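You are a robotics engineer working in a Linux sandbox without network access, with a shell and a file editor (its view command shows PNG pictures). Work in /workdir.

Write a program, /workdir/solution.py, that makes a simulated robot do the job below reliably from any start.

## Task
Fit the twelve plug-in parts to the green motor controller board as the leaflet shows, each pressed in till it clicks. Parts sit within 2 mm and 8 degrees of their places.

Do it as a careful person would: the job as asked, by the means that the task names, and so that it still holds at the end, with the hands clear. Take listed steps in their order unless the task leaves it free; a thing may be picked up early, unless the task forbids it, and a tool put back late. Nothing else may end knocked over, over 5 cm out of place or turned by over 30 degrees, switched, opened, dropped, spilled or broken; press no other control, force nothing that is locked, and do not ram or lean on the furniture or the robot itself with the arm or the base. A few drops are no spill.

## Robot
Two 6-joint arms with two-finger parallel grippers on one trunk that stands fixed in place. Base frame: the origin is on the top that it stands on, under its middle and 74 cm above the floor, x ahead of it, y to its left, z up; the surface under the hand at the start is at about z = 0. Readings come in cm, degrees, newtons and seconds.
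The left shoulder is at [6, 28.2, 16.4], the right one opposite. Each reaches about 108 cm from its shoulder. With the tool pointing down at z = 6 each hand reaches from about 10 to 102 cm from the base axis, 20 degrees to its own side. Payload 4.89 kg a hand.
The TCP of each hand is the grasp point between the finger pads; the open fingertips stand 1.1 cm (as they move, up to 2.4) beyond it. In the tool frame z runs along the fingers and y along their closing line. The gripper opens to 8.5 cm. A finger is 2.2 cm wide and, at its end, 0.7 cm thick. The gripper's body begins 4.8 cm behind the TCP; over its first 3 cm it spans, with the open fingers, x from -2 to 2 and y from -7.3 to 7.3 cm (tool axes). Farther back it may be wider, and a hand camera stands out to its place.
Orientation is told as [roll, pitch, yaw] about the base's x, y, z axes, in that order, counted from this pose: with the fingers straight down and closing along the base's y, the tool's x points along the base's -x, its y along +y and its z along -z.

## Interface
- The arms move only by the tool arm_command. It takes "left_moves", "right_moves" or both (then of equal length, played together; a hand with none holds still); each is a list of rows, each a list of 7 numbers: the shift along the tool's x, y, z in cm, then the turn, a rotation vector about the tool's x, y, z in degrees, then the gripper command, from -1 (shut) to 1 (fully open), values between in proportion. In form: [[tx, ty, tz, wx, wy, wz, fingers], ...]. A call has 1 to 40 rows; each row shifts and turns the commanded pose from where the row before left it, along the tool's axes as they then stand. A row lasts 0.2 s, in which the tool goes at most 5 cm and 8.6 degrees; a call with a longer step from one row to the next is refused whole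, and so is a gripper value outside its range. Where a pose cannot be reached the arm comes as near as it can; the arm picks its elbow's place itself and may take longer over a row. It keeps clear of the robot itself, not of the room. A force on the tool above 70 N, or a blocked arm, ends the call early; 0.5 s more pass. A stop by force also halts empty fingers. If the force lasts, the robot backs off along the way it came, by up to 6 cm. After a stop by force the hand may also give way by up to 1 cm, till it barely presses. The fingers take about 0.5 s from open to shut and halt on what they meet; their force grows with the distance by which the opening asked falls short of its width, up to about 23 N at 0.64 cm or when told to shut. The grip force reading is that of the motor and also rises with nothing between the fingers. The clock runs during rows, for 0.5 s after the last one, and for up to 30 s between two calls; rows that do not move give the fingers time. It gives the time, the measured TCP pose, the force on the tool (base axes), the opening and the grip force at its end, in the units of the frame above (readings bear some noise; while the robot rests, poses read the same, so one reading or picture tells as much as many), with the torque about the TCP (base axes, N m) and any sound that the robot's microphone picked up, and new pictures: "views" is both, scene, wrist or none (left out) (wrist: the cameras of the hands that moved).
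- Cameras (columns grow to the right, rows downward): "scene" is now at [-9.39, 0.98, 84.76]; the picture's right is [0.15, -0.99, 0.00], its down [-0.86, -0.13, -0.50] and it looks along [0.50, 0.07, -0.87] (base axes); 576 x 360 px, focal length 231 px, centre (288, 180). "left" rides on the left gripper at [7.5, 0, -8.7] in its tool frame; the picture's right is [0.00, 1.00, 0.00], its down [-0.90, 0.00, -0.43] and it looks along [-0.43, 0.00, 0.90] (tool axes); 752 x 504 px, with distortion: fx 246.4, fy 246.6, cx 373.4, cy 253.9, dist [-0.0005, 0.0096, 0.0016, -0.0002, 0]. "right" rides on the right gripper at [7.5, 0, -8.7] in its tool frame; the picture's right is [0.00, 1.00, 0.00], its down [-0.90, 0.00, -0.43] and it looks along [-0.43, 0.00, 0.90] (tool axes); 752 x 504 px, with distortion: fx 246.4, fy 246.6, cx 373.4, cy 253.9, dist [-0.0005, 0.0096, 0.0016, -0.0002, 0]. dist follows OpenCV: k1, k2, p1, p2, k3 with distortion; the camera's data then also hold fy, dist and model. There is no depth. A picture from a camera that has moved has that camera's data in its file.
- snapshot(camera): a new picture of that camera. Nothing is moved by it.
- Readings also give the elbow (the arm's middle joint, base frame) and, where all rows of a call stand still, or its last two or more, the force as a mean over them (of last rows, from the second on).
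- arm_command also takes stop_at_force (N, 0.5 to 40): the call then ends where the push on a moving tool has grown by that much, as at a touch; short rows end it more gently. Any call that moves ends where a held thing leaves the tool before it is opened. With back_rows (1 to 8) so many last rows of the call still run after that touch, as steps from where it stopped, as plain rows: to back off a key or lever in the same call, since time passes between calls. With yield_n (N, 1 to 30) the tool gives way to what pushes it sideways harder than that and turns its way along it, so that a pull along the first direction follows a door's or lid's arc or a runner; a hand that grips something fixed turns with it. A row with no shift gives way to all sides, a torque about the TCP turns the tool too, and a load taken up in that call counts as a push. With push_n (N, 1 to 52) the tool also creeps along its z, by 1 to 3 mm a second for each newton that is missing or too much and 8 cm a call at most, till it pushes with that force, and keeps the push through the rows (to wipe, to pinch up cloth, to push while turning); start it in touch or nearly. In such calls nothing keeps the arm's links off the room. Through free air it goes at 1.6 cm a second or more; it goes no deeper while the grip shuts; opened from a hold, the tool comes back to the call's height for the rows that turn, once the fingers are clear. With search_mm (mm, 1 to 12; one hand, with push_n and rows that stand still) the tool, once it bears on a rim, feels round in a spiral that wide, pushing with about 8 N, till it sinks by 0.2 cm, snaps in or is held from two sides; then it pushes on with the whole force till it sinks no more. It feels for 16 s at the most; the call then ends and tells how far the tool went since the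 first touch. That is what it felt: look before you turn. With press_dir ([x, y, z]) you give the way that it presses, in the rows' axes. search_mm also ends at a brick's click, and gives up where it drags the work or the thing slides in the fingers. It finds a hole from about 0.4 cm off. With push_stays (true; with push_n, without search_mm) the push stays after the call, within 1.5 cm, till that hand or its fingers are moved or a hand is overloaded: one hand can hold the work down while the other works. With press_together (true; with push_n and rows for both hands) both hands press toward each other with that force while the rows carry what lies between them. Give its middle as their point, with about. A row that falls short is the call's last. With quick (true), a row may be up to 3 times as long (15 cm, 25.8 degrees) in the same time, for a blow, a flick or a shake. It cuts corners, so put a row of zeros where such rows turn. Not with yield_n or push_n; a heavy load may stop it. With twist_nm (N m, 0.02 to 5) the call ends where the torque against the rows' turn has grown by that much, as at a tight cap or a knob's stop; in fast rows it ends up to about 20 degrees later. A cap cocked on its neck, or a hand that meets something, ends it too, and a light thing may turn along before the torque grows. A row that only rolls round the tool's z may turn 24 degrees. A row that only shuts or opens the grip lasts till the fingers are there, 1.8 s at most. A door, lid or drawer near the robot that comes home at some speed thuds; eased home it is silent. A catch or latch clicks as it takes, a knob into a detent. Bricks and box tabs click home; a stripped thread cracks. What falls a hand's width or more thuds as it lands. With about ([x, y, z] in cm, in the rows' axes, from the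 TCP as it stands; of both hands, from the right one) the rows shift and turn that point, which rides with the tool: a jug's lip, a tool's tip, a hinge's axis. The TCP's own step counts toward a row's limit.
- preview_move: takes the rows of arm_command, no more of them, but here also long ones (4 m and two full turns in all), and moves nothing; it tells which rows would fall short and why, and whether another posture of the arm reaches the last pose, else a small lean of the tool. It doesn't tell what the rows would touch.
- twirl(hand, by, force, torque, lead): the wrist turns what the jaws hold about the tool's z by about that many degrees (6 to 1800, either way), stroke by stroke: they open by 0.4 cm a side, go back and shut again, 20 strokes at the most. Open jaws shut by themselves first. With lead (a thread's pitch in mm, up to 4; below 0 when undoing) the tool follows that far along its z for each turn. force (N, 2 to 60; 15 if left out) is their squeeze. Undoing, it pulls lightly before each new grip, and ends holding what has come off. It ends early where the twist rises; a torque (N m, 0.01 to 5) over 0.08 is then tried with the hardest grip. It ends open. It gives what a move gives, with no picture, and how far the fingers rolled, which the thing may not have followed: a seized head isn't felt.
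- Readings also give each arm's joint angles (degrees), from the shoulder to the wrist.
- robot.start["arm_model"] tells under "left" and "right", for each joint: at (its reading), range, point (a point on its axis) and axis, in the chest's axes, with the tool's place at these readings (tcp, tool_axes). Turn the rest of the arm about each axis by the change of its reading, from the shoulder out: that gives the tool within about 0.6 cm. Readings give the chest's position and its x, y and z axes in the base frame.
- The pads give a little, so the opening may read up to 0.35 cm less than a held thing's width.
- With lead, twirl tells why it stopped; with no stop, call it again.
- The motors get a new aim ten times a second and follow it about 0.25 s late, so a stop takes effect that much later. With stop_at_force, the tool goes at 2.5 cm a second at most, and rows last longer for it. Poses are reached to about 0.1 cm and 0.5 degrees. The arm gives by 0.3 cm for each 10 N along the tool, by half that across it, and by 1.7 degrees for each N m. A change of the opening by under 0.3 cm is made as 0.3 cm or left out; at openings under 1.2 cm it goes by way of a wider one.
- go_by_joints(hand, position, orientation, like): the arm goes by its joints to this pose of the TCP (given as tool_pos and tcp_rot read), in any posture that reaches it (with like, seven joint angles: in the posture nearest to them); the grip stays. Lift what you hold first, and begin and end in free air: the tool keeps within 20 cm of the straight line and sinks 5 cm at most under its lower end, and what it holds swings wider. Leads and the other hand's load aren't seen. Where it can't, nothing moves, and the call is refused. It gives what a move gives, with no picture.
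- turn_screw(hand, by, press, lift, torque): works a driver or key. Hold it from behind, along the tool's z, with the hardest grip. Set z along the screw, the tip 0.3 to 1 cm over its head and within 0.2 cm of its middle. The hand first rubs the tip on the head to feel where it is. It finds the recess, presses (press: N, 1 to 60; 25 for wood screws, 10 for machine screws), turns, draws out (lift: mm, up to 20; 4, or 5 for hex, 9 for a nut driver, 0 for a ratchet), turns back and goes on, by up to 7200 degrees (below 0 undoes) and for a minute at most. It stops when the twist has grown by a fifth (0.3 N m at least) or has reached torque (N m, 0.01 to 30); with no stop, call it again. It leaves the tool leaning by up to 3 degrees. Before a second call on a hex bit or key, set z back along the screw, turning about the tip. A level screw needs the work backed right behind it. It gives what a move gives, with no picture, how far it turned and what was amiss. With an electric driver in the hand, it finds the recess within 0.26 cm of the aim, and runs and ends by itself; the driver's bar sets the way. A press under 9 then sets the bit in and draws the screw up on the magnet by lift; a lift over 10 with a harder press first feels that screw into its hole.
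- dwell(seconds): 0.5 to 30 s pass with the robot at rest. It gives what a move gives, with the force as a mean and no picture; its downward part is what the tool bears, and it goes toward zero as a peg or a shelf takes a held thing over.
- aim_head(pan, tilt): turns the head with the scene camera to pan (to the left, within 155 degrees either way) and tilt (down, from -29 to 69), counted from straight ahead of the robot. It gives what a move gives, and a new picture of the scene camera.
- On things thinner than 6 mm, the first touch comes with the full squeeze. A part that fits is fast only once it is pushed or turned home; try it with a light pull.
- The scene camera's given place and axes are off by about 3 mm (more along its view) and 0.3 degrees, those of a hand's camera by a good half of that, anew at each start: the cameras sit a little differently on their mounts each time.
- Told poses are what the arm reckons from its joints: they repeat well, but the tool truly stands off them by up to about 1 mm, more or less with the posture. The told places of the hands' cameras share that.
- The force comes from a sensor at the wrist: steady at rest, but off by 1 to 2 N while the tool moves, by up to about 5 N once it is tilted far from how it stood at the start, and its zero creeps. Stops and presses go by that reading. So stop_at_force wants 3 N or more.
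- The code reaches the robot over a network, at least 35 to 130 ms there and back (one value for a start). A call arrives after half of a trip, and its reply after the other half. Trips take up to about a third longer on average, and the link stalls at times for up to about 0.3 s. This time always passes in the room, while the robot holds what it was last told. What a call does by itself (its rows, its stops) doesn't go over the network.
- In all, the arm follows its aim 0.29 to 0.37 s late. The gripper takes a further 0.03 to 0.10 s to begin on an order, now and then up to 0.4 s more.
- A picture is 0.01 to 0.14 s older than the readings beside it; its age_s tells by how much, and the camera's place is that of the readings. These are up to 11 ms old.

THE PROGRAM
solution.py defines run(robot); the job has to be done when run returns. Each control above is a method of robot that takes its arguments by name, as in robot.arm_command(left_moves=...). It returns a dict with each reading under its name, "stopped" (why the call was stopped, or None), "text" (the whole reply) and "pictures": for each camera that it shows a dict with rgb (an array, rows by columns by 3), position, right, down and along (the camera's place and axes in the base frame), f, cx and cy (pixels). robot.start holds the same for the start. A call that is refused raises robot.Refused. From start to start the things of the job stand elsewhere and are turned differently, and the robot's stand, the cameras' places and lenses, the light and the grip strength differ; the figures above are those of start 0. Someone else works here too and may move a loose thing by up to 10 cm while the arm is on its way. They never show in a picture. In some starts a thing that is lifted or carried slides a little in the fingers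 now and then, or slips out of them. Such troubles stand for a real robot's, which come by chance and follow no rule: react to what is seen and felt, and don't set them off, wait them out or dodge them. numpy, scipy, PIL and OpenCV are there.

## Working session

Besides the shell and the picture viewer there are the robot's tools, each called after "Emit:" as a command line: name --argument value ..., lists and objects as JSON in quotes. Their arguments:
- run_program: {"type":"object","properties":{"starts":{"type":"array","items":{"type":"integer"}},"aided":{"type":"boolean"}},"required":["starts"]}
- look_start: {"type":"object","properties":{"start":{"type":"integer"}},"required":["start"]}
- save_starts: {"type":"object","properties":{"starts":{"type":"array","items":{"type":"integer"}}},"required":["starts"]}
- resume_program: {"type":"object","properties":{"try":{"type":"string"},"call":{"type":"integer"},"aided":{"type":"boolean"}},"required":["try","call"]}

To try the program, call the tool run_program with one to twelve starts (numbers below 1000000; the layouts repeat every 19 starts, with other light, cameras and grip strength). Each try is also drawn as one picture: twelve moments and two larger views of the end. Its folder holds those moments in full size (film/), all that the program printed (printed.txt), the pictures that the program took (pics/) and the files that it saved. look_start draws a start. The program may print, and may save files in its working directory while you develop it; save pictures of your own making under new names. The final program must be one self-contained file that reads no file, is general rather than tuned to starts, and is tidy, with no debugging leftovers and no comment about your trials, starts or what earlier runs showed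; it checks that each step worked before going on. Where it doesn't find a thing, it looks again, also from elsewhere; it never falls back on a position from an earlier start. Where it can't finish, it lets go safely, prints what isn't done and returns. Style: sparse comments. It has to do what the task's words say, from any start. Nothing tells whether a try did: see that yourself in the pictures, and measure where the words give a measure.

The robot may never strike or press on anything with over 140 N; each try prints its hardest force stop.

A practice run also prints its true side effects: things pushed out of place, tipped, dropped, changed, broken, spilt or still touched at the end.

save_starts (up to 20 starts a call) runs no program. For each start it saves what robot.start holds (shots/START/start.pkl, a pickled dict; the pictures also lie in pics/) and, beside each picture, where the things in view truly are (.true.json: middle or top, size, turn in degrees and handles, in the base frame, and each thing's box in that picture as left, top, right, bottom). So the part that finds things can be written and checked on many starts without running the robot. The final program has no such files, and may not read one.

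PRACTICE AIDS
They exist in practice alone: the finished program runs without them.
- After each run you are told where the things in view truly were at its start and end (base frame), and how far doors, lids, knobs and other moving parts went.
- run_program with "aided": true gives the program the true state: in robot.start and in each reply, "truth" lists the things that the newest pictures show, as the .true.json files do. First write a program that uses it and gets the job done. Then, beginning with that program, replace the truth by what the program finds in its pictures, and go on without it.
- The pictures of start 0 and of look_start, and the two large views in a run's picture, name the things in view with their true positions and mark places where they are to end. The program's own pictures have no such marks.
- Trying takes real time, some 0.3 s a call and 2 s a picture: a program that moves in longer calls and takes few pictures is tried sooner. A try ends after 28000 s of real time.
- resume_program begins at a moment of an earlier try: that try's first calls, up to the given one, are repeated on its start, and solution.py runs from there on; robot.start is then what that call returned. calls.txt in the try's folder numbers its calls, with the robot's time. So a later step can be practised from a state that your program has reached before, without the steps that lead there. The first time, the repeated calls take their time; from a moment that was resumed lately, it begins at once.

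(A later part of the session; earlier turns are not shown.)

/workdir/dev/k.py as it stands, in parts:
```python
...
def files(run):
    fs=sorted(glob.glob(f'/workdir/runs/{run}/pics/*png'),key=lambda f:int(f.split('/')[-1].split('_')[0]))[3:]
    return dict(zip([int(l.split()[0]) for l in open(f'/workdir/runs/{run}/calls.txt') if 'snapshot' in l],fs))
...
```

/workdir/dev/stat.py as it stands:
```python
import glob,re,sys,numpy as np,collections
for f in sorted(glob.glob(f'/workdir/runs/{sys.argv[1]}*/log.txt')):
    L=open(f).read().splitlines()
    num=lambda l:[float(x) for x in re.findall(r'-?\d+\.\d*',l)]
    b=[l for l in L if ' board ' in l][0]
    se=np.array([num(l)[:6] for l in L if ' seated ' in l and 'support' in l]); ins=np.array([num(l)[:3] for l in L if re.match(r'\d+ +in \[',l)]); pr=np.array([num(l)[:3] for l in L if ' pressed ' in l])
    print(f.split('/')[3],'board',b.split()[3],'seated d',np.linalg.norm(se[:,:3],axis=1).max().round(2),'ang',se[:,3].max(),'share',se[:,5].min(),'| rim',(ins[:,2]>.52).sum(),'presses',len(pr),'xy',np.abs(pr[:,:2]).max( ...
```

Emit:
run_program --starts '[32,1008,1012,38,39,40,41,42,43,44,45,46]'

```text
start 32: the program ran to its end; ended at 1822 s after 1107 calls; force stops 0; side effects: none; picture: runs/022_start32/film.png
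truly, at the start (base frame, cm): green terminal block middle [40.1, -11.7, 0.7], turned 24.0 degrees; orange terminal block middle [41.0, 30.9, 0.7], turned -31.0 degrees; grey terminal block middle [23.6, 23.1, 0.7], turned 82.0 degrees; pink fuse middle [26.5, 17.8, 0.7], turned 150.0 degrees; yellow fuse middle [16.7, -25.9, 0.7], turned -112.0 degrees; white relay middle [28.9, 39.3, 1.1], turned -176.0 degrees; white relay middle [27.4, -35.1, 1.1], turned 18.0 degrees; purple motor driver middle [10.5, -4.0, 1.1], turned 97.0 degrees; purple motor driver middle [39.3, 20.7, 1.1], turned -88.0 degrees; blue processor module middle [38.2, -37.4, 0.8], turned -102.0 degrees; red display module middle [13.7, 18.5, 0.9], turned 172.0 degrees; black knob middle [11.5, -18.3, 0.9], turned -64.0 degrees; leaflet middle [53.9, 0.0, 13.3], turned -90.0 degrees; orange grip cover middle [37.8, -67.0, 1.0], turned -93.0 degrees
truly, at the end (base frame, cm): green terminal block middle [33.4, 7.8, 3.5], turned -90.0 degrees; orange terminal block middle [33.4, 3.0, 3.5], turned -89.0 degrees; grey terminal block middle [33.4, -1.0, 3.5], turned -90.0 degrees; pink fuse middle [33.4, -5.2, 3.5], turned 90.0 degrees; white relay middle [28.6, -4.6, 4.1], turned 90.0 degrees; white relay middle [28.6, -9.0, 4.1], turned -90.0 degrees; purple motor driver middle [28.6, 9.0, 3.5], turned -90.0 degrees; purple motor driver middle [28.6, 5.0, 3.5], turned -90.0 degrees; blue processor module middle [28.4, 0.4, 3.2], turned -90.0 degrees; red display module middle [23.2, 5.6, 3.3], turned -90.0 degrees; black knob middle [23.0, -3.4, 3.9], turned -71.0 degrees; orange grip cover middle [37.8, -67.0, 1.0], turned -93.0 degrees; teal lithium cell middle [18.8, -65.8, 1.3], turned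 -90.0 degrees; teal lithium cell middle [18.8, -70.2, 1.3], turned -90.0 degrees; cream cell rest middle [18.8, -68.0, 0.5], turned -90.0 degrees
1107 All twelve parts are fitted.

start 1008: the program ran to its end; ended at 2117 s after 1307 calls; force stops 0; side effects: none; picture: runs/022_start1008/film.png
truly, at the start (base frame, cm): green terminal block middle [15.4, -33.9, 0.7], turned 105.0 degrees; orange terminal block middle [19.8, 17.2, 0.7], turned 1.0 degrees; grey terminal block middle [24.1, 31.4, 0.7], turned -47.0 degrees; pink fuse middle [34.9, -4.4, 0.7], turned -165.0 degrees; yellow fuse middle [36.2, -44.0, 0.7], turned -56.0 degrees; white relay middle [38.4, 22.8, 1.1], turned 173.0 degrees; white relay middle [4.9, -14.1, 1.1], turned 14.0 degrees; purple motor driver middle [34.6, -32.9, 1.1], turned 150.0 degrees; purple motor driver middle [30.1, 8.4, 1.1], turned -29.0 degrees; blue processor module middle [24.6, -35.8, 0.8], turned -50.0 degrees; red display module middle [8.5, 7.3, 0.9], turned 161.0 degrees; black knob middle [-0.8, -27.2, 0.9], turned -113.0 degrees; leaflet middle [49.8, -16.2, 13.3], turned -91.0 degrees; orange grip cover middle [32.8, -77.0, 1.0], turned -93.0 degrees
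truly, at the end (base frame, cm): green terminal block middle [28.4, -2.2, 3.5], turned -90.0 degrees; orange terminal block middle [28.4, -7.0, 3.5], turned -90.0 degrees; grey terminal block middle [28.4, -11.0, 3.5], turned -90.0 degrees; pink fuse middle [28.4, -15.2, 3.5], turned 90.0 degrees; yellow fuse middle [28.4, -19.0, 3.5], turned 90.0 degrees; white relay middle [23.6, -19.0, 4.1], turned 90.0 degrees; white relay middle [23.6, -14.6, 4.1], turned -90.0 degrees; purple motor driver middle [23.6, -1.0, 3.5], turned -90.0 degrees; purple motor driver middle [23.6, -5.0, 3.5], turned -90.0 degrees; blue processor module middle [23.4, -9.6, 3.2], turned -90.0 degrees; red display module middle [18.2, -4.4, 3.3], turned -90.0 degrees; black knob middle [18.0, -13.4, 3.9], turned -121.0 degrees; teal lithium cell middle [13.8, -75.8, 1.3], turned -90.0 degrees; teal lithium cell middle [13.8, -80.2, 1.3], turned -90.0 degrees; cream cell rest middle [13.8, -78.0, 0.5], turned -90.0 degrees
381 !the left arm stopped: stopped in row 5 (left hand): the held thin | 915 !the left arm stopped: stopped in row 17 (left hand): the held thi | 1307 All twelve parts are fitted.

start 1012: the program ran to its end; ended at 1998 s after 1176 calls; force stops 0; side effects: none; picture: runs/022_start1012/film.png
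truly, at the start (base frame, cm): green terminal block middle [22.4, -18.6, 0.7], turned 141.0 degrees; orange terminal block middle [56.3, 27.0, 0.7], turned 28.0 degrees; grey terminal block middle [26.0, 0.9, 0.7], turned -6.0 degrees; pink fuse middle [51.0, 9.2, 0.7], turned 85.0 degrees; yellow fuse middle [50.4, -16.9, 0.7], turned -67.0 degrees; white relay middle [26.3, -7.1, 1.1], turned -61.0 degrees; white relay middle [50.7, -12.1, 1.1], turned -25.0 degrees; purple motor driver middle [38.5, -42.0, 1.1], turned -58.0 degrees; purple motor driver middle [41.0, 12.4, 1.1], turned 14.0 degrees; blue processor module middle [37.9, -27.0, 0.8], turned -133.0 degrees; red display module middle [17.0, -0.5, 0.9], turned 112.0 degrees; black knob middle [50.3, -30.9, 0.9], turned 37.0 degrees; leaflet middle [64.6, -8.4, 13.3], turned -89.0 degrees; orange grip cover middle [47.8, -72.0, 1.0], turned -93.0 degrees
truly, at the end (base frame, cm): green terminal block middle [43.4, 2.8, 3.5], turned -90.0 degrees; orange terminal block middle [43.4, -2.0, 3.5], turned -90.0 degrees; grey terminal block middle [43.4, -6.0, 3.5], turned -90.0 degrees; pink fuse middle [43.4, -10.2, 3.5], turned -90.0 degrees; yellow fuse middle [43.4, -14.0, 3.5], turned 90.0 degrees; white relay middle [38.6, -14.0, 4.1], turned 90.0 degrees; white relay middle [38.6, -9.6, 4.1], turned -90.0 degrees; purple motor driver middle [38.6, 0.0, 3.5], turned -90.0 degrees; purple motor driver middle [38.6, 4.0, 3.5], turned -90.0 degrees; blue processor module middle [38.4, -4.6, 3.2], turned -90.0 degrees; red display module middle [33.2, 0.6, 3.3], turned -91.0 degrees; black knob middle [33.0, -8.4, 3.9], turned 24.0 degrees; teal lithium cell middle [28.8, -70.8, 1.3], turned -90.0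 degrees; teal lithium cell middle [28.8, -75.2, 1.3], turned -90.0 degrees; cream cell rest middle [28.8, -73.0, 0.5], turned -90.0 degrees
1176 All twelve parts are fitted.

start 38: the program ran to its end; ended at 2218 s after 1354 calls; force stops 0; side effects: none; picture: runs/022_start38/film.png
truly, at the start (base frame, cm): green terminal block middle [50.9, 3.6, 0.7], turned 44.0 degrees; orange terminal block middle [44.2, 28.6, 0.7], turned -98.0 degrees; yellow fuse middle [36.0, -30.4, 0.7], turned 143.0 degrees; white relay middle [48.3, 19.9, 1.1], turned -148.0 degrees; white relay middle [24.3, -6.0, 1.1], turned 97.0 degrees; purple motor driver middle [20.2, -22.4, 1.1], turned 134.0 degrees; purple motor driver middle [23.4, 35.5, 1.1], turned 108.0 degrees; blue processor module middle [47.0, -33.9, 0.8], turned 17.0 degrees; red display module middle [35.8, 24.9, 0.9], turned 78.0 degrees; black knob middle [25.7, -28.1, 0.9], turned 109.0 degrees; leaflet middle [64.5, 3.2, 13.3], turned -91.0 degrees
truly, at the end (base frame, cm): green terminal block middle [43.4, 7.8, 3.5], turned -90.0 degrees; orange terminal block middle [43.4, 3.0, 3.5], turned -90.0 degrees; grey terminal block middle [43.4, -1.0, 3.5], turned -90.0 degrees; pink fuse middle [43.4, -5.2, 3.5], turned -90.0 degrees; yellow fuse middle [43.4, -9.0, 3.5], turned -90.0 degrees; white relay middle [38.6, -4.6, 4.1], turned 91.0 degrees; white relay middle [38.6, -9.0, 4.1], turned -90.0 degrees; purple motor driver middle [38.6, 5.0, 3.5], turned -90.0 degrees; purple motor driver middle [38.6, 9.0, 3.5], turned -89.0 degrees; blue processor module middle [38.4, 0.4, 3.2], turned -90.0 degrees; red display module middle [33.2, 5.6, 3.3], turned -90.0 degrees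; black knob middle [33.0, -3.4, 3.9], turned 108.0 degrees
251 !the left arm stopped: stopped in row 15 (left hand): the held thi | 435 !the green terminal block has moved | 1058 !the right arm stopped: stopped in row 20 (right hand): the held  | 1204 !the left arm stopped: stopped in row 7 (left hand): the held thi | 1354 All twelve parts are fitted.

start 39: the program ran to its end; ended at 1948 s after 1125 calls; force stops 0; side effects: none; picture: runs/022_start39/film.png
truly, at the start (base frame, cm): green terminal block middle [15.4, -33.9, 0.7], turned 105.0 degrees; orange terminal block middle [19.8, 17.2, 0.7], turned 1.0 degrees; grey terminal block middle [24.1, 31.5, 0.7], turned -47.0 degrees; pink fuse middle [34.9, -4.4, 0.7], turned -165.0 degrees; yellow fuse middle [36.2, -44.0, 0.7], turned -56.0 degrees; white relay middle [38.4, 22.8, 1.1], turned 173.0 degrees; white relay middle [5.0, -14.1, 1.1], turned 14.0 degrees; purple motor driver middle [34.6, -32.9, 1.1], turned 150.0 degrees; purple motor driver middle [30.1, 8.4, 1.1], turned -29.0 degrees; blue processor module middle [24.6, -35.8, 0.8], turned -50.0 degrees; red display module middle [8.5, 7.3, 0.9], turned 161.0 degrees; black knob middle [-0.8, -27.2, 0.9], turned -113.0 degrees; leaflet middle [49.8, -16.2, 13.3], turned -91.0 degrees; orange grip cover middle [32.8, -77.0, 1.0], turned -93.0 degrees
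truly, at the end (base frame, cm): green terminal block middle [28.4, -2.2, 3.5], turned -90.0 degrees; orange terminal block middle [28.4, -7.0, 3.5], turned -90.0 degrees; grey terminal block middle [28.4, -11.0, 3.5], turned -90.0 degrees; pink fuse middle [28.4, -15.2, 3.5], turned -90.0 degrees; yellow fuse middle [28.4, -19.0, 3.5], turned 90.0 degrees; white relay middle [23.6, -19.0, 4.1], turned 90.0 degrees; white relay middle [23.6, -14.6, 4.1], turned -90.0 degrees; purple motor driver middle [23.6, -5.0, 3.5], turned -90.0 degrees; purple motor driver middle [23.6, -1.0, 3.5], turned -89.0 degrees; blue processor module middle [23.4, -9.6, 3.2], turned -90.0 degrees; red display module middle [18.2, -4.4, 3.3], turned -91.0 degrees; black knob middle [18.0, -13.4, 3.9], turned -106.0 degrees; teal lithium cell middle [13.8, -75.8, 1.3], turned -90.0 degrees; teal lithium cell middle [13.8, -80.2, 1.3], turned -90.0 degrees; cream cell rest middle [13.8, -78.0, 0.5], turned -90.0 degrees
1125 All twelve parts are fitted.

start 40: the program ran to its end; ended at 2341 s after 1420 calls; force stops 0; side effects: none; picture: runs/022_start40/film.png
truly, at the start (base frame, cm): green terminal block middle [51.1, 14.7, 0.7], turned 58.0 degrees; orange terminal block middle [35.2, 24.8, 0.7], turned 122.0 degrees; grey terminal block middle [21.5, 7.6, 0.7], turned 68.0 degrees; pink fuse middle [44.8, 37.3, 0.7], turned 91.0 degrees; white relay middle [39.1, 39.5, 1.1], turned -19.0 degrees; white relay middle [50.3, -8.6, 1.1], turned -101.0 degrees; purple motor driver middle [28.4, -18.6, 1.1], turned 84.0 degrees; purple motor driver middle [40.0, 26.5, 1.1], turned -39.0 degrees; blue processor module middle [41.1, -19.5, 0.8], turned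 -14.0 degrees; red display module middle [55.3, 38.4, 0.9], turned -124.0 degrees; black knob middle [40.3, -26.9, 0.9], turned 175.0 degrees; leaflet middle [64.7, 4.6, 13.3], turned -91.0 degrees
truly, at the end (base frame, cm): green terminal block middle [43.4, 12.8, 3.5], turned -90.0 degrees; orange terminal block middle [43.4, 8.0, 3.5], turned -90.0 degrees; grey terminal block middle [43.4, 4.0, 3.5], turned -90.0 degrees; pink fuse middle [43.4, -0.2, 3.5], turned -89.0 degrees; yellow fuse middle [43.4, -4.0, 3.5], turned -90.0 degrees; white relay middle [38.6, -4.0, 4.1], turned -90.0 degrees; white relay middle [38.6, 0.4, 4.1], turned 90.0 degrees; purple motor driver middle [38.6, 10.0, 3.5], turned -90.0 degrees; purple motor driver middle [38.6, 14.0, 3.5], turned -90.0 degrees; blue processor module middle [38.4, 5.4, 3.2], turned -90.0 degrees; red display module middle [33.2, 10.6, 3.3], turned -90.0 degrees; black knob middle [33.0, 1.6, 3.9], turned 168.0 degrees; teal lithium cell middle [28.8, -60.8, 1.3], turned -90.0 degrees; teal lithium cell middle [28.8, -65.2, 1.3], turned -90.0 degrees; cream cell rest middle [28.8, -63.0, 0.5], turned -90.0 degrees; orange grip cover middle [47.8, -62.0, 1.0], turned -93.0 degrees
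130 !the left arm stopped: stopped in row 7 (left hand): the held thin | 676 !the left arm stopped: stopped in row 12 (left hand): the held thi | 828 !the right arm stopped: stopped in row 22 (right hand): the held t | 1420 All twelve parts are fitted.

start 41: the program ran to its end; ended at 2122 s after 1239 calls; force stops 1, the hardest at 70 N; side effects: none; picture: runs/022_start41/film.png
truly, at the start (base frame, cm): green terminal block middle [38.4, -15.7, 0.7], turned 20.0 degrees; orange terminal block middle [50.1, 11.3, 0.7], turned 25.0 degrees; grey terminal block middle [37.2, 50.4, 0.7], turned -136.0 degrees; pink fuse middle [32.8, 26.5, 0.7], turned -86.0 degrees; yellow fuse middle [50.4, -7.7, 0.7], turned -89.0 degrees; white relay middle [18.5, 13.6, 1.1], turned -43.0 degrees; white relay middle [27.2, -23.8, 1.1], turned 68.0 degrees; purple motor driver middle [48.5, -12.3, 1.1], turned 58.0 degrees; purple motor driver middle [19.6, 34.3, 1.1], turned -74.0 degrees; blue processor module middle [40.7, -27.9, 0.8], turned -32.0 degrees; red display module middle [18.3, -3.3, 0.9], turned -65.0 degrees; black knob middle [41.6, -8.8, 0.9], turned -149.0 degrees; leaflet middle [63.9, 10.0, 13.3], turned -90.0 degrees; orange grip cover middle [47.8, -57.0, 1.0], turned -93.0 degrees; green main board middle [47.8, -68.0, 0.4], turned -86.0 degrees
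truly, at the end (base frame, cm): green terminal block middle [43.4, 17.8, 3.5], turned -89.0 degrees; orange terminal block middle [43.4, 13.0, 3.5], turned -90.0 degrees; grey terminal block middle [43.4, 9.0, 3.5], turned -90.0 degrees; pink fuse middle [43.4, 4.8, 3.5], turned -90.0 degrees; yellow fuse middle [43.4, 1.0, 3.5], turned 90.0 degrees; white relay middle [38.6, 5.4, 4.1], turned -90.0 degrees; white relay middle [38.6, 1.0, 4.1], turned -90.0 degrees; purple motor driver middle [38.6, 19.0, 3.5], turned -90.0 degrees; purple motor driver middle [38.6, 15.0, 3.5], turned -90.0 degrees; blue processor module middle [38.4, 10.4, 3.2], turned -91.0 degrees; red display module middle [33.2, 15.6, 3.3], turned -90.0 degrees; black knob middle [33.0, 6.6, 3.9], turned -149.0 degrees; teal lithium cell middle [28.8, -60.2, 1.3], turned -90.0 degrees; teal lithium cell middle [28.8, -55.8, 1.3], turned -90.0 degrees; cream cell rest middle [28.8, -58.0, 0.5], turned -90.0 degrees; white key board middle [36.8, -69.5, 1.3], turned -93.0 degrees
850 !the left arm stopped: stopped in row 24 (left hand): the held thi | 888 !force stopped in row 1 (left hand): the force on the tool passed  | 1239 All twelve parts are fitted.

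start 42: the program ran to its end; ended at 1986 s after 1233 calls; force stops 0; side effects: none; picture: runs/022_start42/film.png
truly, at the start (base frame, cm): green terminal block middle [43.8, -2.6, 0.7], turned -64.0 degrees; orange terminal block middle [26.1, 28.7, 0.7], turned -67.0 degrees; grey terminal block middle [41.5, 26.8, 0.7], turned 115.0 degrees; yellow fuse middle [45.8, -27.5, 0.7], turned 20.0 degrees; white relay middle [20.0, 8.8, 1.1], turned 136.0 degrees; white relay middle [16.1, 1.8, 1.1], turned 98.0 degrees; purple motor driver middle [14.2, -30.5, 1.1], turned 175.0 degrees; purple motor driver middle [19.4, 17.4, 1.1], turned 92.0 degrees; blue processor module middle [18.6, -18.9, 0.8], turned -37.0 degrees; red display module middle [9.6, 21.9, 0.9], turned 3.0 degrees; black knob middle [26.3, -13.8, 0.9], turned 133.0 degrees; leaflet middle [58.5, 6.9, 13.3], turned -94.0 degrees
truly, at the end (base frame, cm): green terminal block middle [38.4, 12.8, 3.5], turned -90.0 degrees; orange terminal block middle [38.4, 8.0, 3.5], turned -90.0 degrees; grey terminal block middle [38.4, 4.0, 3.5], turned -90.0 degrees; pink fuse middle [38.4, -0.2, 3.5], turned -90.0 degrees; white relay middle [33.6, -4.0, 4.1], turned 90.0 degrees; white relay middle [33.6, 0.4, 4.1], turned 89.0 degrees; purple motor driver middle [33.6, 10.0, 3.5], turned -90.0 degrees; purple motor driver middle [33.6, 14.0, 3.5], turned -90.0 degrees; blue processor module middle [33.4, 5.4, 3.2], turned -90.0 degrees; red display module middle [28.2, 10.6, 3.3], turned -90.0 degrees; black knob middle [28.0, 1.6, 3.9], turned 137.0 degrees; teal lithium cell middle [23.8, -60.8, 1.3], turned -90.0 degrees; teal lithium cell middle [23.8, -65.2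, 1.3], turned -90.0 degrees; orange grip cover middle [42.8, -62.0, 1.0], turned -93.0 degrees; cream cell rest middle [23.8, -63.0, 0.5], turned -90.0 degrees; white key board middle [31.8, -74.5, 1.3], turned -93.0 degrees
1233 All twelve parts are fitted.

start 43: the program ran to its end; ended at 1864 s after 1174 calls; force stops 0; side effects: none; picture: runs/022_start43/film.png
truly, at the start (base frame, cm): green terminal block middle [22.4, -18.6, 0.7], turned 141.0 degrees; orange terminal block middle [56.3, 27.0, 0.7], turned 28.0 degrees; pink fuse middle [51.0, 9.2, 0.7], turned 85.0 degrees; yellow fuse middle [50.4, -16.9, 0.7], turned -67.0 degrees; white relay middle [26.3, -7.1, 1.1], turned -61.0 degrees; white relay middle [50.7, -12.1, 1.1], turned -25.0 degrees; purple motor driver middle [41.0, 12.4, 1.1], turned 14.0 degrees; blue processor module middle [37.9, -27.0, 0.8], turned -133.0 degrees; red display module middle [17.0, -0.5, 0.9], turned 112.0 degrees; black knob middle [50.3, -30.9, 0.9], turned 37.0 degrees; leaflet middle [64.6, -8.4, 13.3], turned -89.0 degrees; orange grip cover middle [47.8, -72.0, 1.0], turned -93.0 degrees
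truly, at the end (base frame, cm): green terminal block middle [43.4, 2.8, 3.5], turned -89.0 degrees; orange terminal block middle [43.4, -2.0, 3.5], turned -90.0 degrees; grey terminal block middle [43.4, -6.0, 3.5], turned -90.0 degrees; pink fuse middle [43.4, -10.2, 3.5], turned -90.0 degrees; yellow fuse middle [43.4, -14.0, 3.5], turned 90.0 degrees; white relay middle [38.6, -14.0, 4.1], turned 90.0 degrees; white relay middle [38.6, -9.6, 4.1], turned -90.0 degrees; purple motor driver middle [38.6, 4.0, 3.5], turned -90.0 degrees; purple motor driver middle [38.6, 0.0, 3.5], turned -90.0 degrees; blue processor module middle [38.4, -4.6, 3.2], turned -90.0 degrees; red display module middle [33.2, 0.6, 3.3], turned -90.0 degrees; black knob middle [33.0, -8.4, 3.9], turned 39.0 degrees; teal lithium cell middle [28.8, -70.8, 1.3], turned -90.0 degrees; teal lithium cell middle [28.8, -75.2, 1.3], turned -90.0 degrees; cream cell rest middle [28.8, -73.0, 0.5], turned -90.0 degrees
1174 All twelve parts are fitted.

start 44: the program ran to its end; ended at 1759 s after 1105 calls; force stops 0; side effects: none; picture: runs/022_start44/film.png
truly, at the start (base frame, cm): green terminal block middle [24.3, -7.0, 0.7], turned -41.0 degrees; orange terminal block middle [43.3, 20.2, 0.7], turned -21.0 degrees; pink fuse middle [51.1, 12.1, 0.7], turned -55.0 degrees; yellow fuse middle [44.3, -24.3, 0.7], turned 172.0 degrees; white relay middle [43.8, 32.8, 1.1], turned 109.0 degrees; white relay middle [38.2, -25.9, 1.1], turned -49.0 degrees; purple motor driver middle [17.2, -19.5, 1.1], turned -15.0 degrees; purple motor driver middle [49.6, 19.7, 1.1], turned -58.0 degrees; blue processor module middle [49.3, -11.8, 0.8], turned -91.0 degrees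; red display module middle [24.6, 11.0, 0.9], turned 78.0 degrees; black knob middle [30.0, -19.7, 0.9], turned 148.0 degrees; leaflet middle [64.5, -3.3, 13.3], turned -92.0 degrees; orange grip cover middle [47.8, -67.0, 1.0], turned -93.0 degrees
truly, at the end (base frame, cm): green terminal block middle [43.4, 7.8, 3.5], turned -90.0 degrees; orange terminal block middle [43.4, 3.0, 3.5], turned -90.0 degrees; grey terminal block middle [43.4, -1.0, 3.5], turned -90.0 degrees; pink fuse middle [43.4, -5.2, 3.5], turned -90.0 degrees; yellow fuse middle [43.4, -9.0, 3.5], turned 90.0 degrees; white relay middle [38.6, -9.0, 4.1], turned 90.0 degrees; white relay middle [38.6, -4.6, 4.1], turned -90.0 degrees; purple motor driver middle [38.6, 9.0, 3.5], turned -90.0 degrees; purple motor driver middle [38.6, 5.0, 3.5], turned -90.0 degrees; blue processor module middle [38.4, 0.4, 3.2], turned -91.0 degrees; red display module middle [33.2, 5.6, 3.3], turned -89.0 degrees; black knob middle [33.0, -3.4, 3.9], turned 136.0 degrees; teal lithium cell middle [28.8, -65.8, 1.3], turned -90.0 degrees; teal lithium cell middle [28.8, -70.2, 1.3], turned -90.0 degrees; cream cell rest middle [28.8, -68.0, 0.5], turned -90.0 degrees; orange grip cover middle [47.8, -67.0, 1.0], turned -93.0 degrees
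1105 All twelve parts are fitted.

start 45: the program ran to its end; ended at 1825 s after 1102 calls; force stops 0; side effects: none; picture: runs/022_start45/film.png
truly, at the start (base frame, cm): green terminal block middle [48.2, -1.8, 0.7], turned -177.0 degrees; orange terminal block middle [22.4, 10.3, 0.7], turned 85.0 degrees; pink fuse middle [29.4, 27.5, 0.7], turned -41.0 degrees; yellow fuse middle [37.3, -36.9, 0.7], turned 158.0 degrees; white relay middle [18.8, 15.3, 1.1], turned -9.0 degrees; white relay middle [58.4, -23.1, 1.1], turned 104.0 degrees; purple motor driver middle [18.7, -26.2, 1.1], turned -7.0 degrees; purple motor driver middle [35.0, 32.5, 1.1], turned -145.0 degrees; blue processor module middle [47.5, -20.8, 0.8], turned 177.0 degrees; red display module middle [18.8, 36.3, 0.9], turned 85.0 degrees; black knob middle [37.9, -24.1, 0.9], turned 133.0 degrees; leaflet middle [64.0, 5.5, 13.3], turned -90.0 degrees
truly, at the end (base frame, cm): green terminal block middle [43.4, 7.8, 3.5], turned -90.0 degrees; orange terminal block middle [43.4, 3.0, 3.5], turned -90.0 degrees; grey terminal block middle [43.4, -1.0, 3.5], turned -90.0 degrees; pink fuse middle [43.4, -5.2, 3.5], turned -90.0 degrees; yellow fuse middle [43.4, -9.0, 3.5], turned 90.0 degrees; white relay middle [38.6, -4.6, 4.1], turned 90.0 degrees; white relay middle [38.6, -9.0, 4.1], turned -90.0 degrees; purple motor driver middle [38.6, 9.0, 3.5], turned -90.0 degrees; purple motor driver middle [38.6, 5.0, 3.5], turned -90.0 degrees; blue processor module middle [38.4, 0.4, 3.2], turned -91.0 degrees; red display module middle [33.2, 5.6, 3.3], turned -91.0 degrees; black knob middle [33.0, -3.4, 3.9], turned 125.0 degrees
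1102 All twelve parts are fitted.

start 46: the program ran to its end; ended at 1984 s after 1162 calls; force stops 0; side effects: none; picture: runs/022_start46/film.png
truly, at the start (base frame, cm): green terminal block middle [22.5, -38.5, 0.7], turned 162.0 degrees; orange terminal block middle [9.4, 16.0, 0.7], turned -77.0 degrees; grey terminal block middle [40.8, -6.0, 0.7], turned 105.0 degrees; pink fuse middle [12.2, 5.5, 0.7], turned -2.0 degrees; yellow fuse middle [15.7, -20.3, 0.7], turned -106.0 degrees; white relay middle [3.3, 27.5, 1.1], turned -139.0 degrees; white relay middle [11.3, -4.2, 1.1], turned 43.0 degrees; purple motor driver middle [30.1, -25.7, 1.1], turned 87.0 degrees; purple motor driver middle [29.1, 27.3, 1.1], turned 76.0 degrees; blue processor module middle [28.6, -40.3, 0.8], turned -38.0 degrees; red display module middle [42.4, 25.7, 0.9], turned 22.0 degrees; black knob middle [16.5, 17.9, 0.9], turned -102.0 degrees; leaflet middle [55.0, -2.6, 13.3], turned -90.0 degrees; orange grip cover middle [37.8, -67.0, 1.0], turned -93.0 degrees; green main board middle [37.8, -78.0, 0.4], turned -86.0 degrees; leaflet middle [53.9, -97.0, 13.3], turned -90.0 degrees
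truly, at the end (base frame, cm): green terminal block middle [33.4, 7.8, 3.5], turned -89.0 degrees; orange terminal block middle [33.4, 3.0, 3.5], turned -90.0 degrees; grey terminal block middle [33.4, -1.0, 3.5], turned -90.0 degrees; pink fuse middle [33.4, -5.2, 3.5], turned -90.0 degrees; yellow fuse middle [33.4, -9.0, 3.5], turned 90.0 degrees; white relay middle [28.6, -9.0, 4.1], turned 90.0 degrees; white relay middle [28.6, -4.6, 4.1], turned 90.0 degrees; purple motor driver middle [28.6, 5.0, 3.5], turned -90.0 degrees; purple motor driver middle [28.6, 9.0, 3.5], turned -90.0 degrees; blue processor module middle [28.4, 0.4, 3.2], turned -90.0 degrees; red display module middle [23.2, 5.6, 3.3], turned -90.0 degrees; black knob middle [23.0, -3.4, 3.9], turned -105.0 degrees; orange grip cover middle [37.8, -67.0, 1.0], turned -93.0 degrees; teal lithium cell middle [18.8, -65.8, 1.3], turned -90.0 degrees; teal lithium cell middle [18.8, -70.2, 1.3], turned -90.0 degrees; cream cell rest middle [18.8, -68.0, 0.5], turned -90.0 degrees
1162 All twelve parts are fitted.
```

```bash
cd /workdir; python dev/stat.py 022; awk '$1>=820 && $1<=960' runs/022_start41/log.txt | cut -c1-220; sed -n 875,895p runs/022_start41/calls.txt | cut -c1-260
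```

```text
022_start1008 board 0.42 seated d 0.14 ang 1.8 share 0.5 | rim 1 presses 12 xy 0.14 looks 53 puts 10 snatch 0 ! 2 273
022_start1012 board 0.51 seated d 0.13 ang 1.2 share 0.46 | rim 3 presses 12 xy 0.15 looks 48 puts 11 snatch 0 ! 0 239
022_start32 board 0.44 seated d 0.09 ang 1.7 share 0.48 | rim 0 presses 12 xy 0.19 looks 44 puts 10 snatch 0 ! 0 228
022_start38 board 0.57 seated d 0.08 ang 2.4 share 0.51 | rim 0 presses 12 xy 0.08 looks 56 puts 11 snatch 1 ! 4 262
022_start39 board 0.51 seated d 0.09 ang 1.3 share 0.53 | rim 1 presses 12 xy 0.15 looks 45 puts 9 snatch 0 ! 0 236
022_start40 board 0.53 seated d 0.2 ang 0.9 share 0.5 | rim 3 presses 12 xy 0.25 looks 61 puts 13 snatch 1 ! 3 308
022_start41 board 0.5 seated d 0.13 ang 1.1 share 0.53 | rim 1 presses 12 xy 0.07 looks 46 puts 11 snatch 1 ! 2 239
022_start42 board 0.53 seated d 0.15 ang 3.4 share 0.47 | rim 4 presses 12 xy 0.24 looks 51 puts 13 snatch 1 ! 0 256
022_start43 board 0.53 seated d 0.07 ang 2.1 share 0.44 | rim 1 presses 12 xy 0.18 looks 48 puts 11 snatch 0 ! 0 240
022_start44 board 0.44 seated d 0.07 ang 1.2 share 0.57 | rim 1 presses 12 xy 0.15 looks 43 puts 8 snatch 0 ! 0 220
022_start45 board 0.51 seated d 0.11 ang 1.4 share 0.51 | rim 0 presses 12 xy 0.15 looks 45 puts 10 snatch 0 ! 0 230
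022_start46 board 0.53 seated d 0.11 ang 2.2 share 0.47 | rim 2 presses 12 xy 0.15 looks 46 puts 10 snatch 0 ! 0 242
826   seated [-0.04  0.04 -0.06] 0.8 support 0.42 share 0.82
826 relay 1381.7
830   look left [18.6 13.5  1. ] up [-0.  1.  0.] margin 6.5 [0.95] 0.43
834   look left [18.7 13.7  1.1] up [0. 1. 0.] margin 16.5 [0.94, 0.94] 0.46
841   pick left tilt 35 w 2.8 to [-0. -0.  1.] share 0.93 support 0.71 gap [0.04 0.07]
848   held [ 0.02 -0.    0.   -0.11  0.98  0.09] 0.58
850 !the left arm stopped: stopped in row 24 (left hand): the held thing left the tool; the commanded pose is now the measured one
880   stray depth 1.1
880   stray [27.75 14.97  1.09] up [-0.13 -0.99  0.1 ] 1.26
884   snatch left [27.7 15.   2.1] w 3.5 4.9 tilt 0 tip [-0.   0.  -1.3]
888 !force stopped in row 1 (left hand): the force on the tool passed its limit at 70 N (the readings are from after the stop); the commanded pose is now the measured one
889   snatched 3.4
891    tug [ 0.3  0.1 -3.1] 0.09
893    tug [ 0.9  0.5 -2.8] 0.29
895    tug [ 0.7  0.9 -2.7] 0.44
897    tug [ 0.5  0.9 -3.2] 0.62
899    tug [ 0.4  0.8 -3.3] 0.7
901    tug [ 0.4  0.6 -3.6] 0.91
907   put [22.75  9.93  1.08] tilt 0 dz -0.24
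934   stray depth 0.0
938   look left [22.7 10.   1. ] up [0. 1. 0.] margin 6.7 [0.93] 0.48
942   look left [22.9 10.   1.1] up [-0.  1.  0.] margin 14.6 [0.94, 0.81] 0.5
951   pick right tilt 45 w 2.8 to [ 0. -0.  1.] share 0.88 support 0.54 gap [0.13 0.1 ]
958   held [-0.    0.04  0.01  0.14 -2.13 -0.04] 0.56
875 1484.5 s dwell
876 1484.6 s snapshot
877 1484.9 s preview_move
878 1487.2 s arm_command
879 1488.3 s dwell
880 1488.4 s snapshot
881 1494.3 s arm_command
882 1494.4 s preview_move
883 1496.5 s arm_command
884 1496.6 s preview_move
885 1497.8 s arm_command
886 1500.8 s arm_command
887 1501.9 s dwell
888 1502.8 s arm_command
889 1504.2 s arm_command
890 1505.2 s arm_command
891 1506.2 s dwell
892 1507.2 s arm_command
893 1508.3 s dwell
894 1509.2 s arm_command
895 1510.3 s dwell
```

View /workdir/runs/022_start32/film.png

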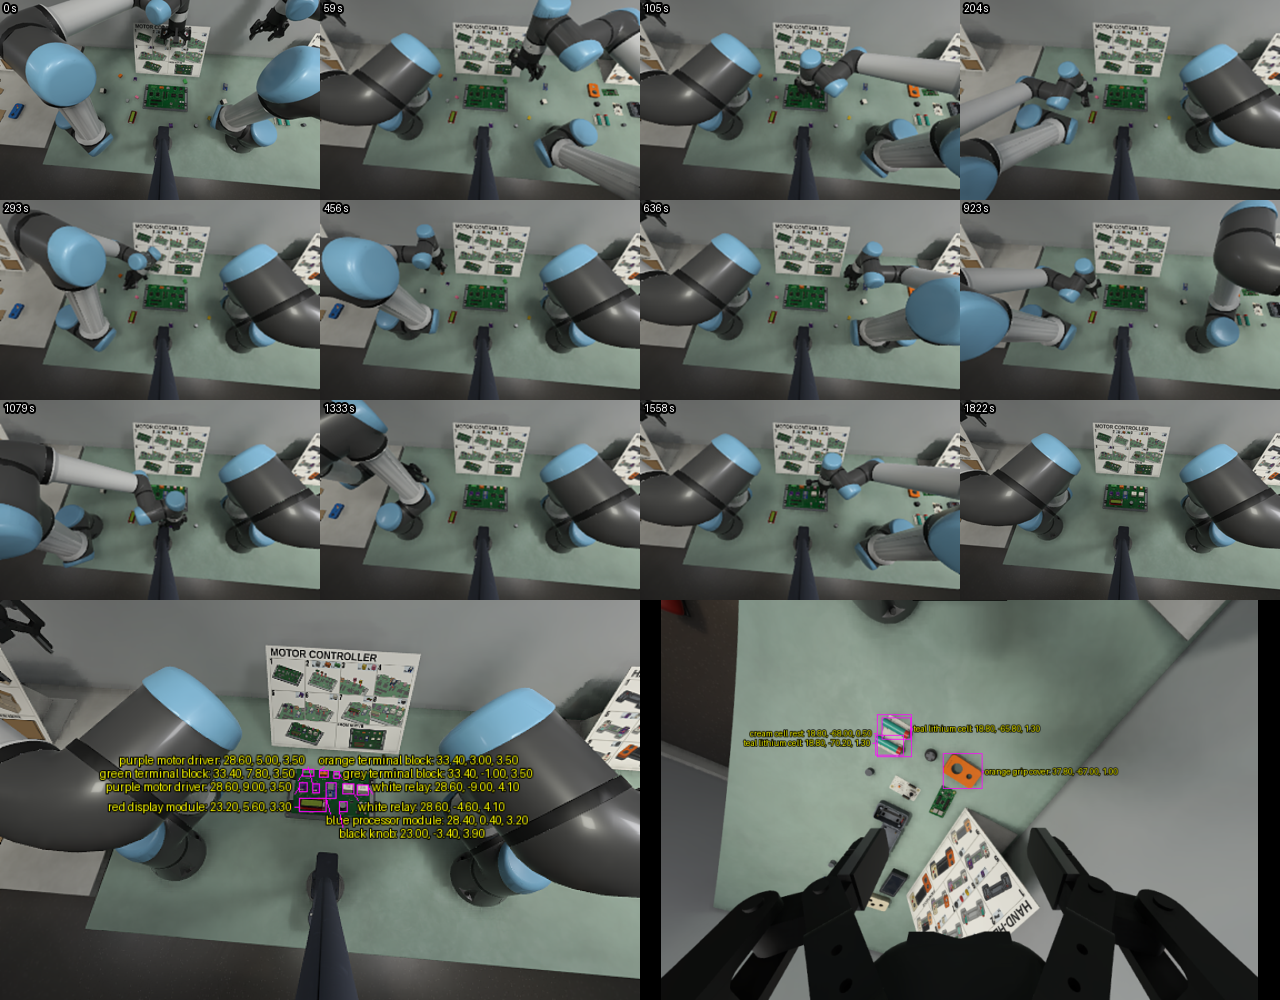

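```bash
cd /workdir/dev; cat > t15.py <<'E'
from k import *
ims=[]
for run,ns in (('022_start32',None),('022_start42',None),('022_start41',(880,))):
    fs=files(run); 
    for n in (ns or sorted(fs)[-1:]):
        im=cv2.imread(fs[n]); ims.append(im)
fs=files('022_start41'); ks=[n for n in sorted(fs) if 850<n<=900]; print(ks)
ims.append(cv2.imread(fs[ks[-2]]))
cv2.imwrite('/workdir/pics/a.png',np.vstack([np.hstack(ims[:2]),np.hstack(ims[2:4])]))
E
python t15.py; grep -n "def snatch" -A48 p8_job.py; grep -n "def snatches" -A50 p7_grasp.py
```

```text
[857, 865, 869, 876, 880]
310:    def snatch(self, part):
311-        """Moves a part that no proper grip can reach to the open mat."""
312-        rig, pilot, kind = self.rig, self.pilot, part.kind
313-        distances = self.scene.distances(part)
314-        for grip, opening in itertools.islice(self.planner.snatches(part, distances), 200):
315-            hand, pose = grip.hand, part.pose @ grip.tool
316-            hover = drawn_back(pose, max(3, CRUISE - lowest(pose, hand_balls(opening))))
317-            if (all(gap(pose, old)[0] > 0.6 or 25 < gap(pose, old)[1] < 155 for old in self.missed)
318-                    and pilot.bring(hand, hover, opening, [pose]) and rig.allows(hand, line(hover, pose))):
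319-                break
320-        else:
321-            self.missed = []
322-            raise Trouble(f'no way to take the {kind.name}')
323-        print('  snatch', hand, pose[:3, 3].round(1), 'w', round(grip.width, 1), round(opening, 1), 'tilt', round(angle_between(pose[:3, 2], -Z)), 'tip', (apply(pose, (0, 0, finger_reach(grip.width))) - part.centre).round(1))  # dev
324-        self.missed.append(pose)
325-        self.reach_down(hand, pose, 0.8)
326-        rig.fingers(hand, 0)
327-        print('  snatched', rig.opening(hand))  # dev
328-        self.grip = Grip(hand, inv(part.pose) @ rig.aim[hand], rig.opening(hand), None)
329-        if rig.opening(hand) < 0.3 or rig.tug(hand):
330-            self.let_go(opening - rig.opening(hand))
331-            raise Trouble(f'the {kind.name} did not come away')
332-        rig.move(hand, line(rig.aim[hand], shift(z=2) @ above(rig.aim[hand], self.laden(kind)), 1.0))
333-        self.scene.forget(part.centre)
334-        self.put_down(kind, distances, blind=True)
335-        self.missed = []
336-
337-    # ---- fitting a part
338-
339-    def seat_seen(self, view, place, kind):
340-        """The part's seat as this view shows it, from the edges of the board round about."""
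341-        nearby = Shape([solid for solid in self.scene.solids()
342-                        if solid[3] == 'board' or np.linalg.norm(solid[0].mean(0) - place[:2]) < 9], 0.15)
343-        view = copy.copy(view)
344-        view.blockers = [kind.shape.box(view.tool @ inv(self.grip.tool), 0.12)]
345-        seat = self.scene.board @ shift(*place)
346-        v, support = fit_edges(nearby, [view], lambda v, _: inv(view.camera) @ seat @ nudge(v) @ shift(*-place),
347-                               [0.1, 0.1, 0.05, 0.1, 0.1, 0.3])
348-        print('  seat', v.round(2), round(support, 2))  # dev
349-        return seat @ nudge(v) if support > 0.15 else seat
350-
351-    def insert(self, kind, place):
352-        """Lines the held part up with its socket and presses it in till it clicks."""
353-        rig, pilot, hand = self.rig, self.pilot, self.grip.hand
354-        seat = self.scene.board @ shift(*place)
355-        entry = (4.4 if kind.seat > RIM else RIM) - kind.seat
356-        hover = shift(z=max(entry + 1.0, CRUISE + 0.1 - kind.seat)) @ seat @ self.grip.tool
357-        if not (pilot.make_way(hand, [hover, seat @ self.grip.tool], empty=False)
358-                and pilot.go(hand, hover, self.load(kind))):
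199:    def snatches(self, part, distances):
200-        """(grip, opening) of the grips with room that merely take hold of the part, best first."""
201-        shapes = snatching_grips(part.kind, part.up)
202-        corners = lattice((-1.1, 0, 1.1), (-1, 1), (1,))
203-        tips = np.array([apply(part.pose @ tool, corners * (1, opening / 2 + 0.75, finger_reach(opening)))
204-                         for _, tool, _, opening in shapes])
205-        shapes = list(itertools.compress(shapes, self.scene.slack(tips, 0.0, distances, True) > -0.1))
206-        options = []
207-        for hand, flip in itertools.product(HANDS, (np.eye(4), turn(Z, 180)) * bool(shapes)):
208-            efforts = self.pilot.effort(hand, [part.pose @ tool @ flip for _, tool, _, _ in shapes])
209-            options += [(cost + 0.3 * effort, Grip(hand, tool @ flip, width, None), opening)
210-                        for effort, (cost, tool, width, opening) in zip(efforts, shapes) if effort < 50]
211-        for _, grip, opening in sorted(options, key=lambda option: option[0])[:3000]:
212-            pose = part.pose @ grip.tool
213-            balls = np.vstack([hand_balls(opening), hand_balls(grip.width)])
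214-            if (self.pilot.slack(grip.hand, line(drawn_back(pose, 3), pose), balls, distances, fine=True).min() > -0.1
215-                    and self.pilot.parking_for(grip.hand, [pose])[1] > 0.8):
216-                yield grip, opening
```

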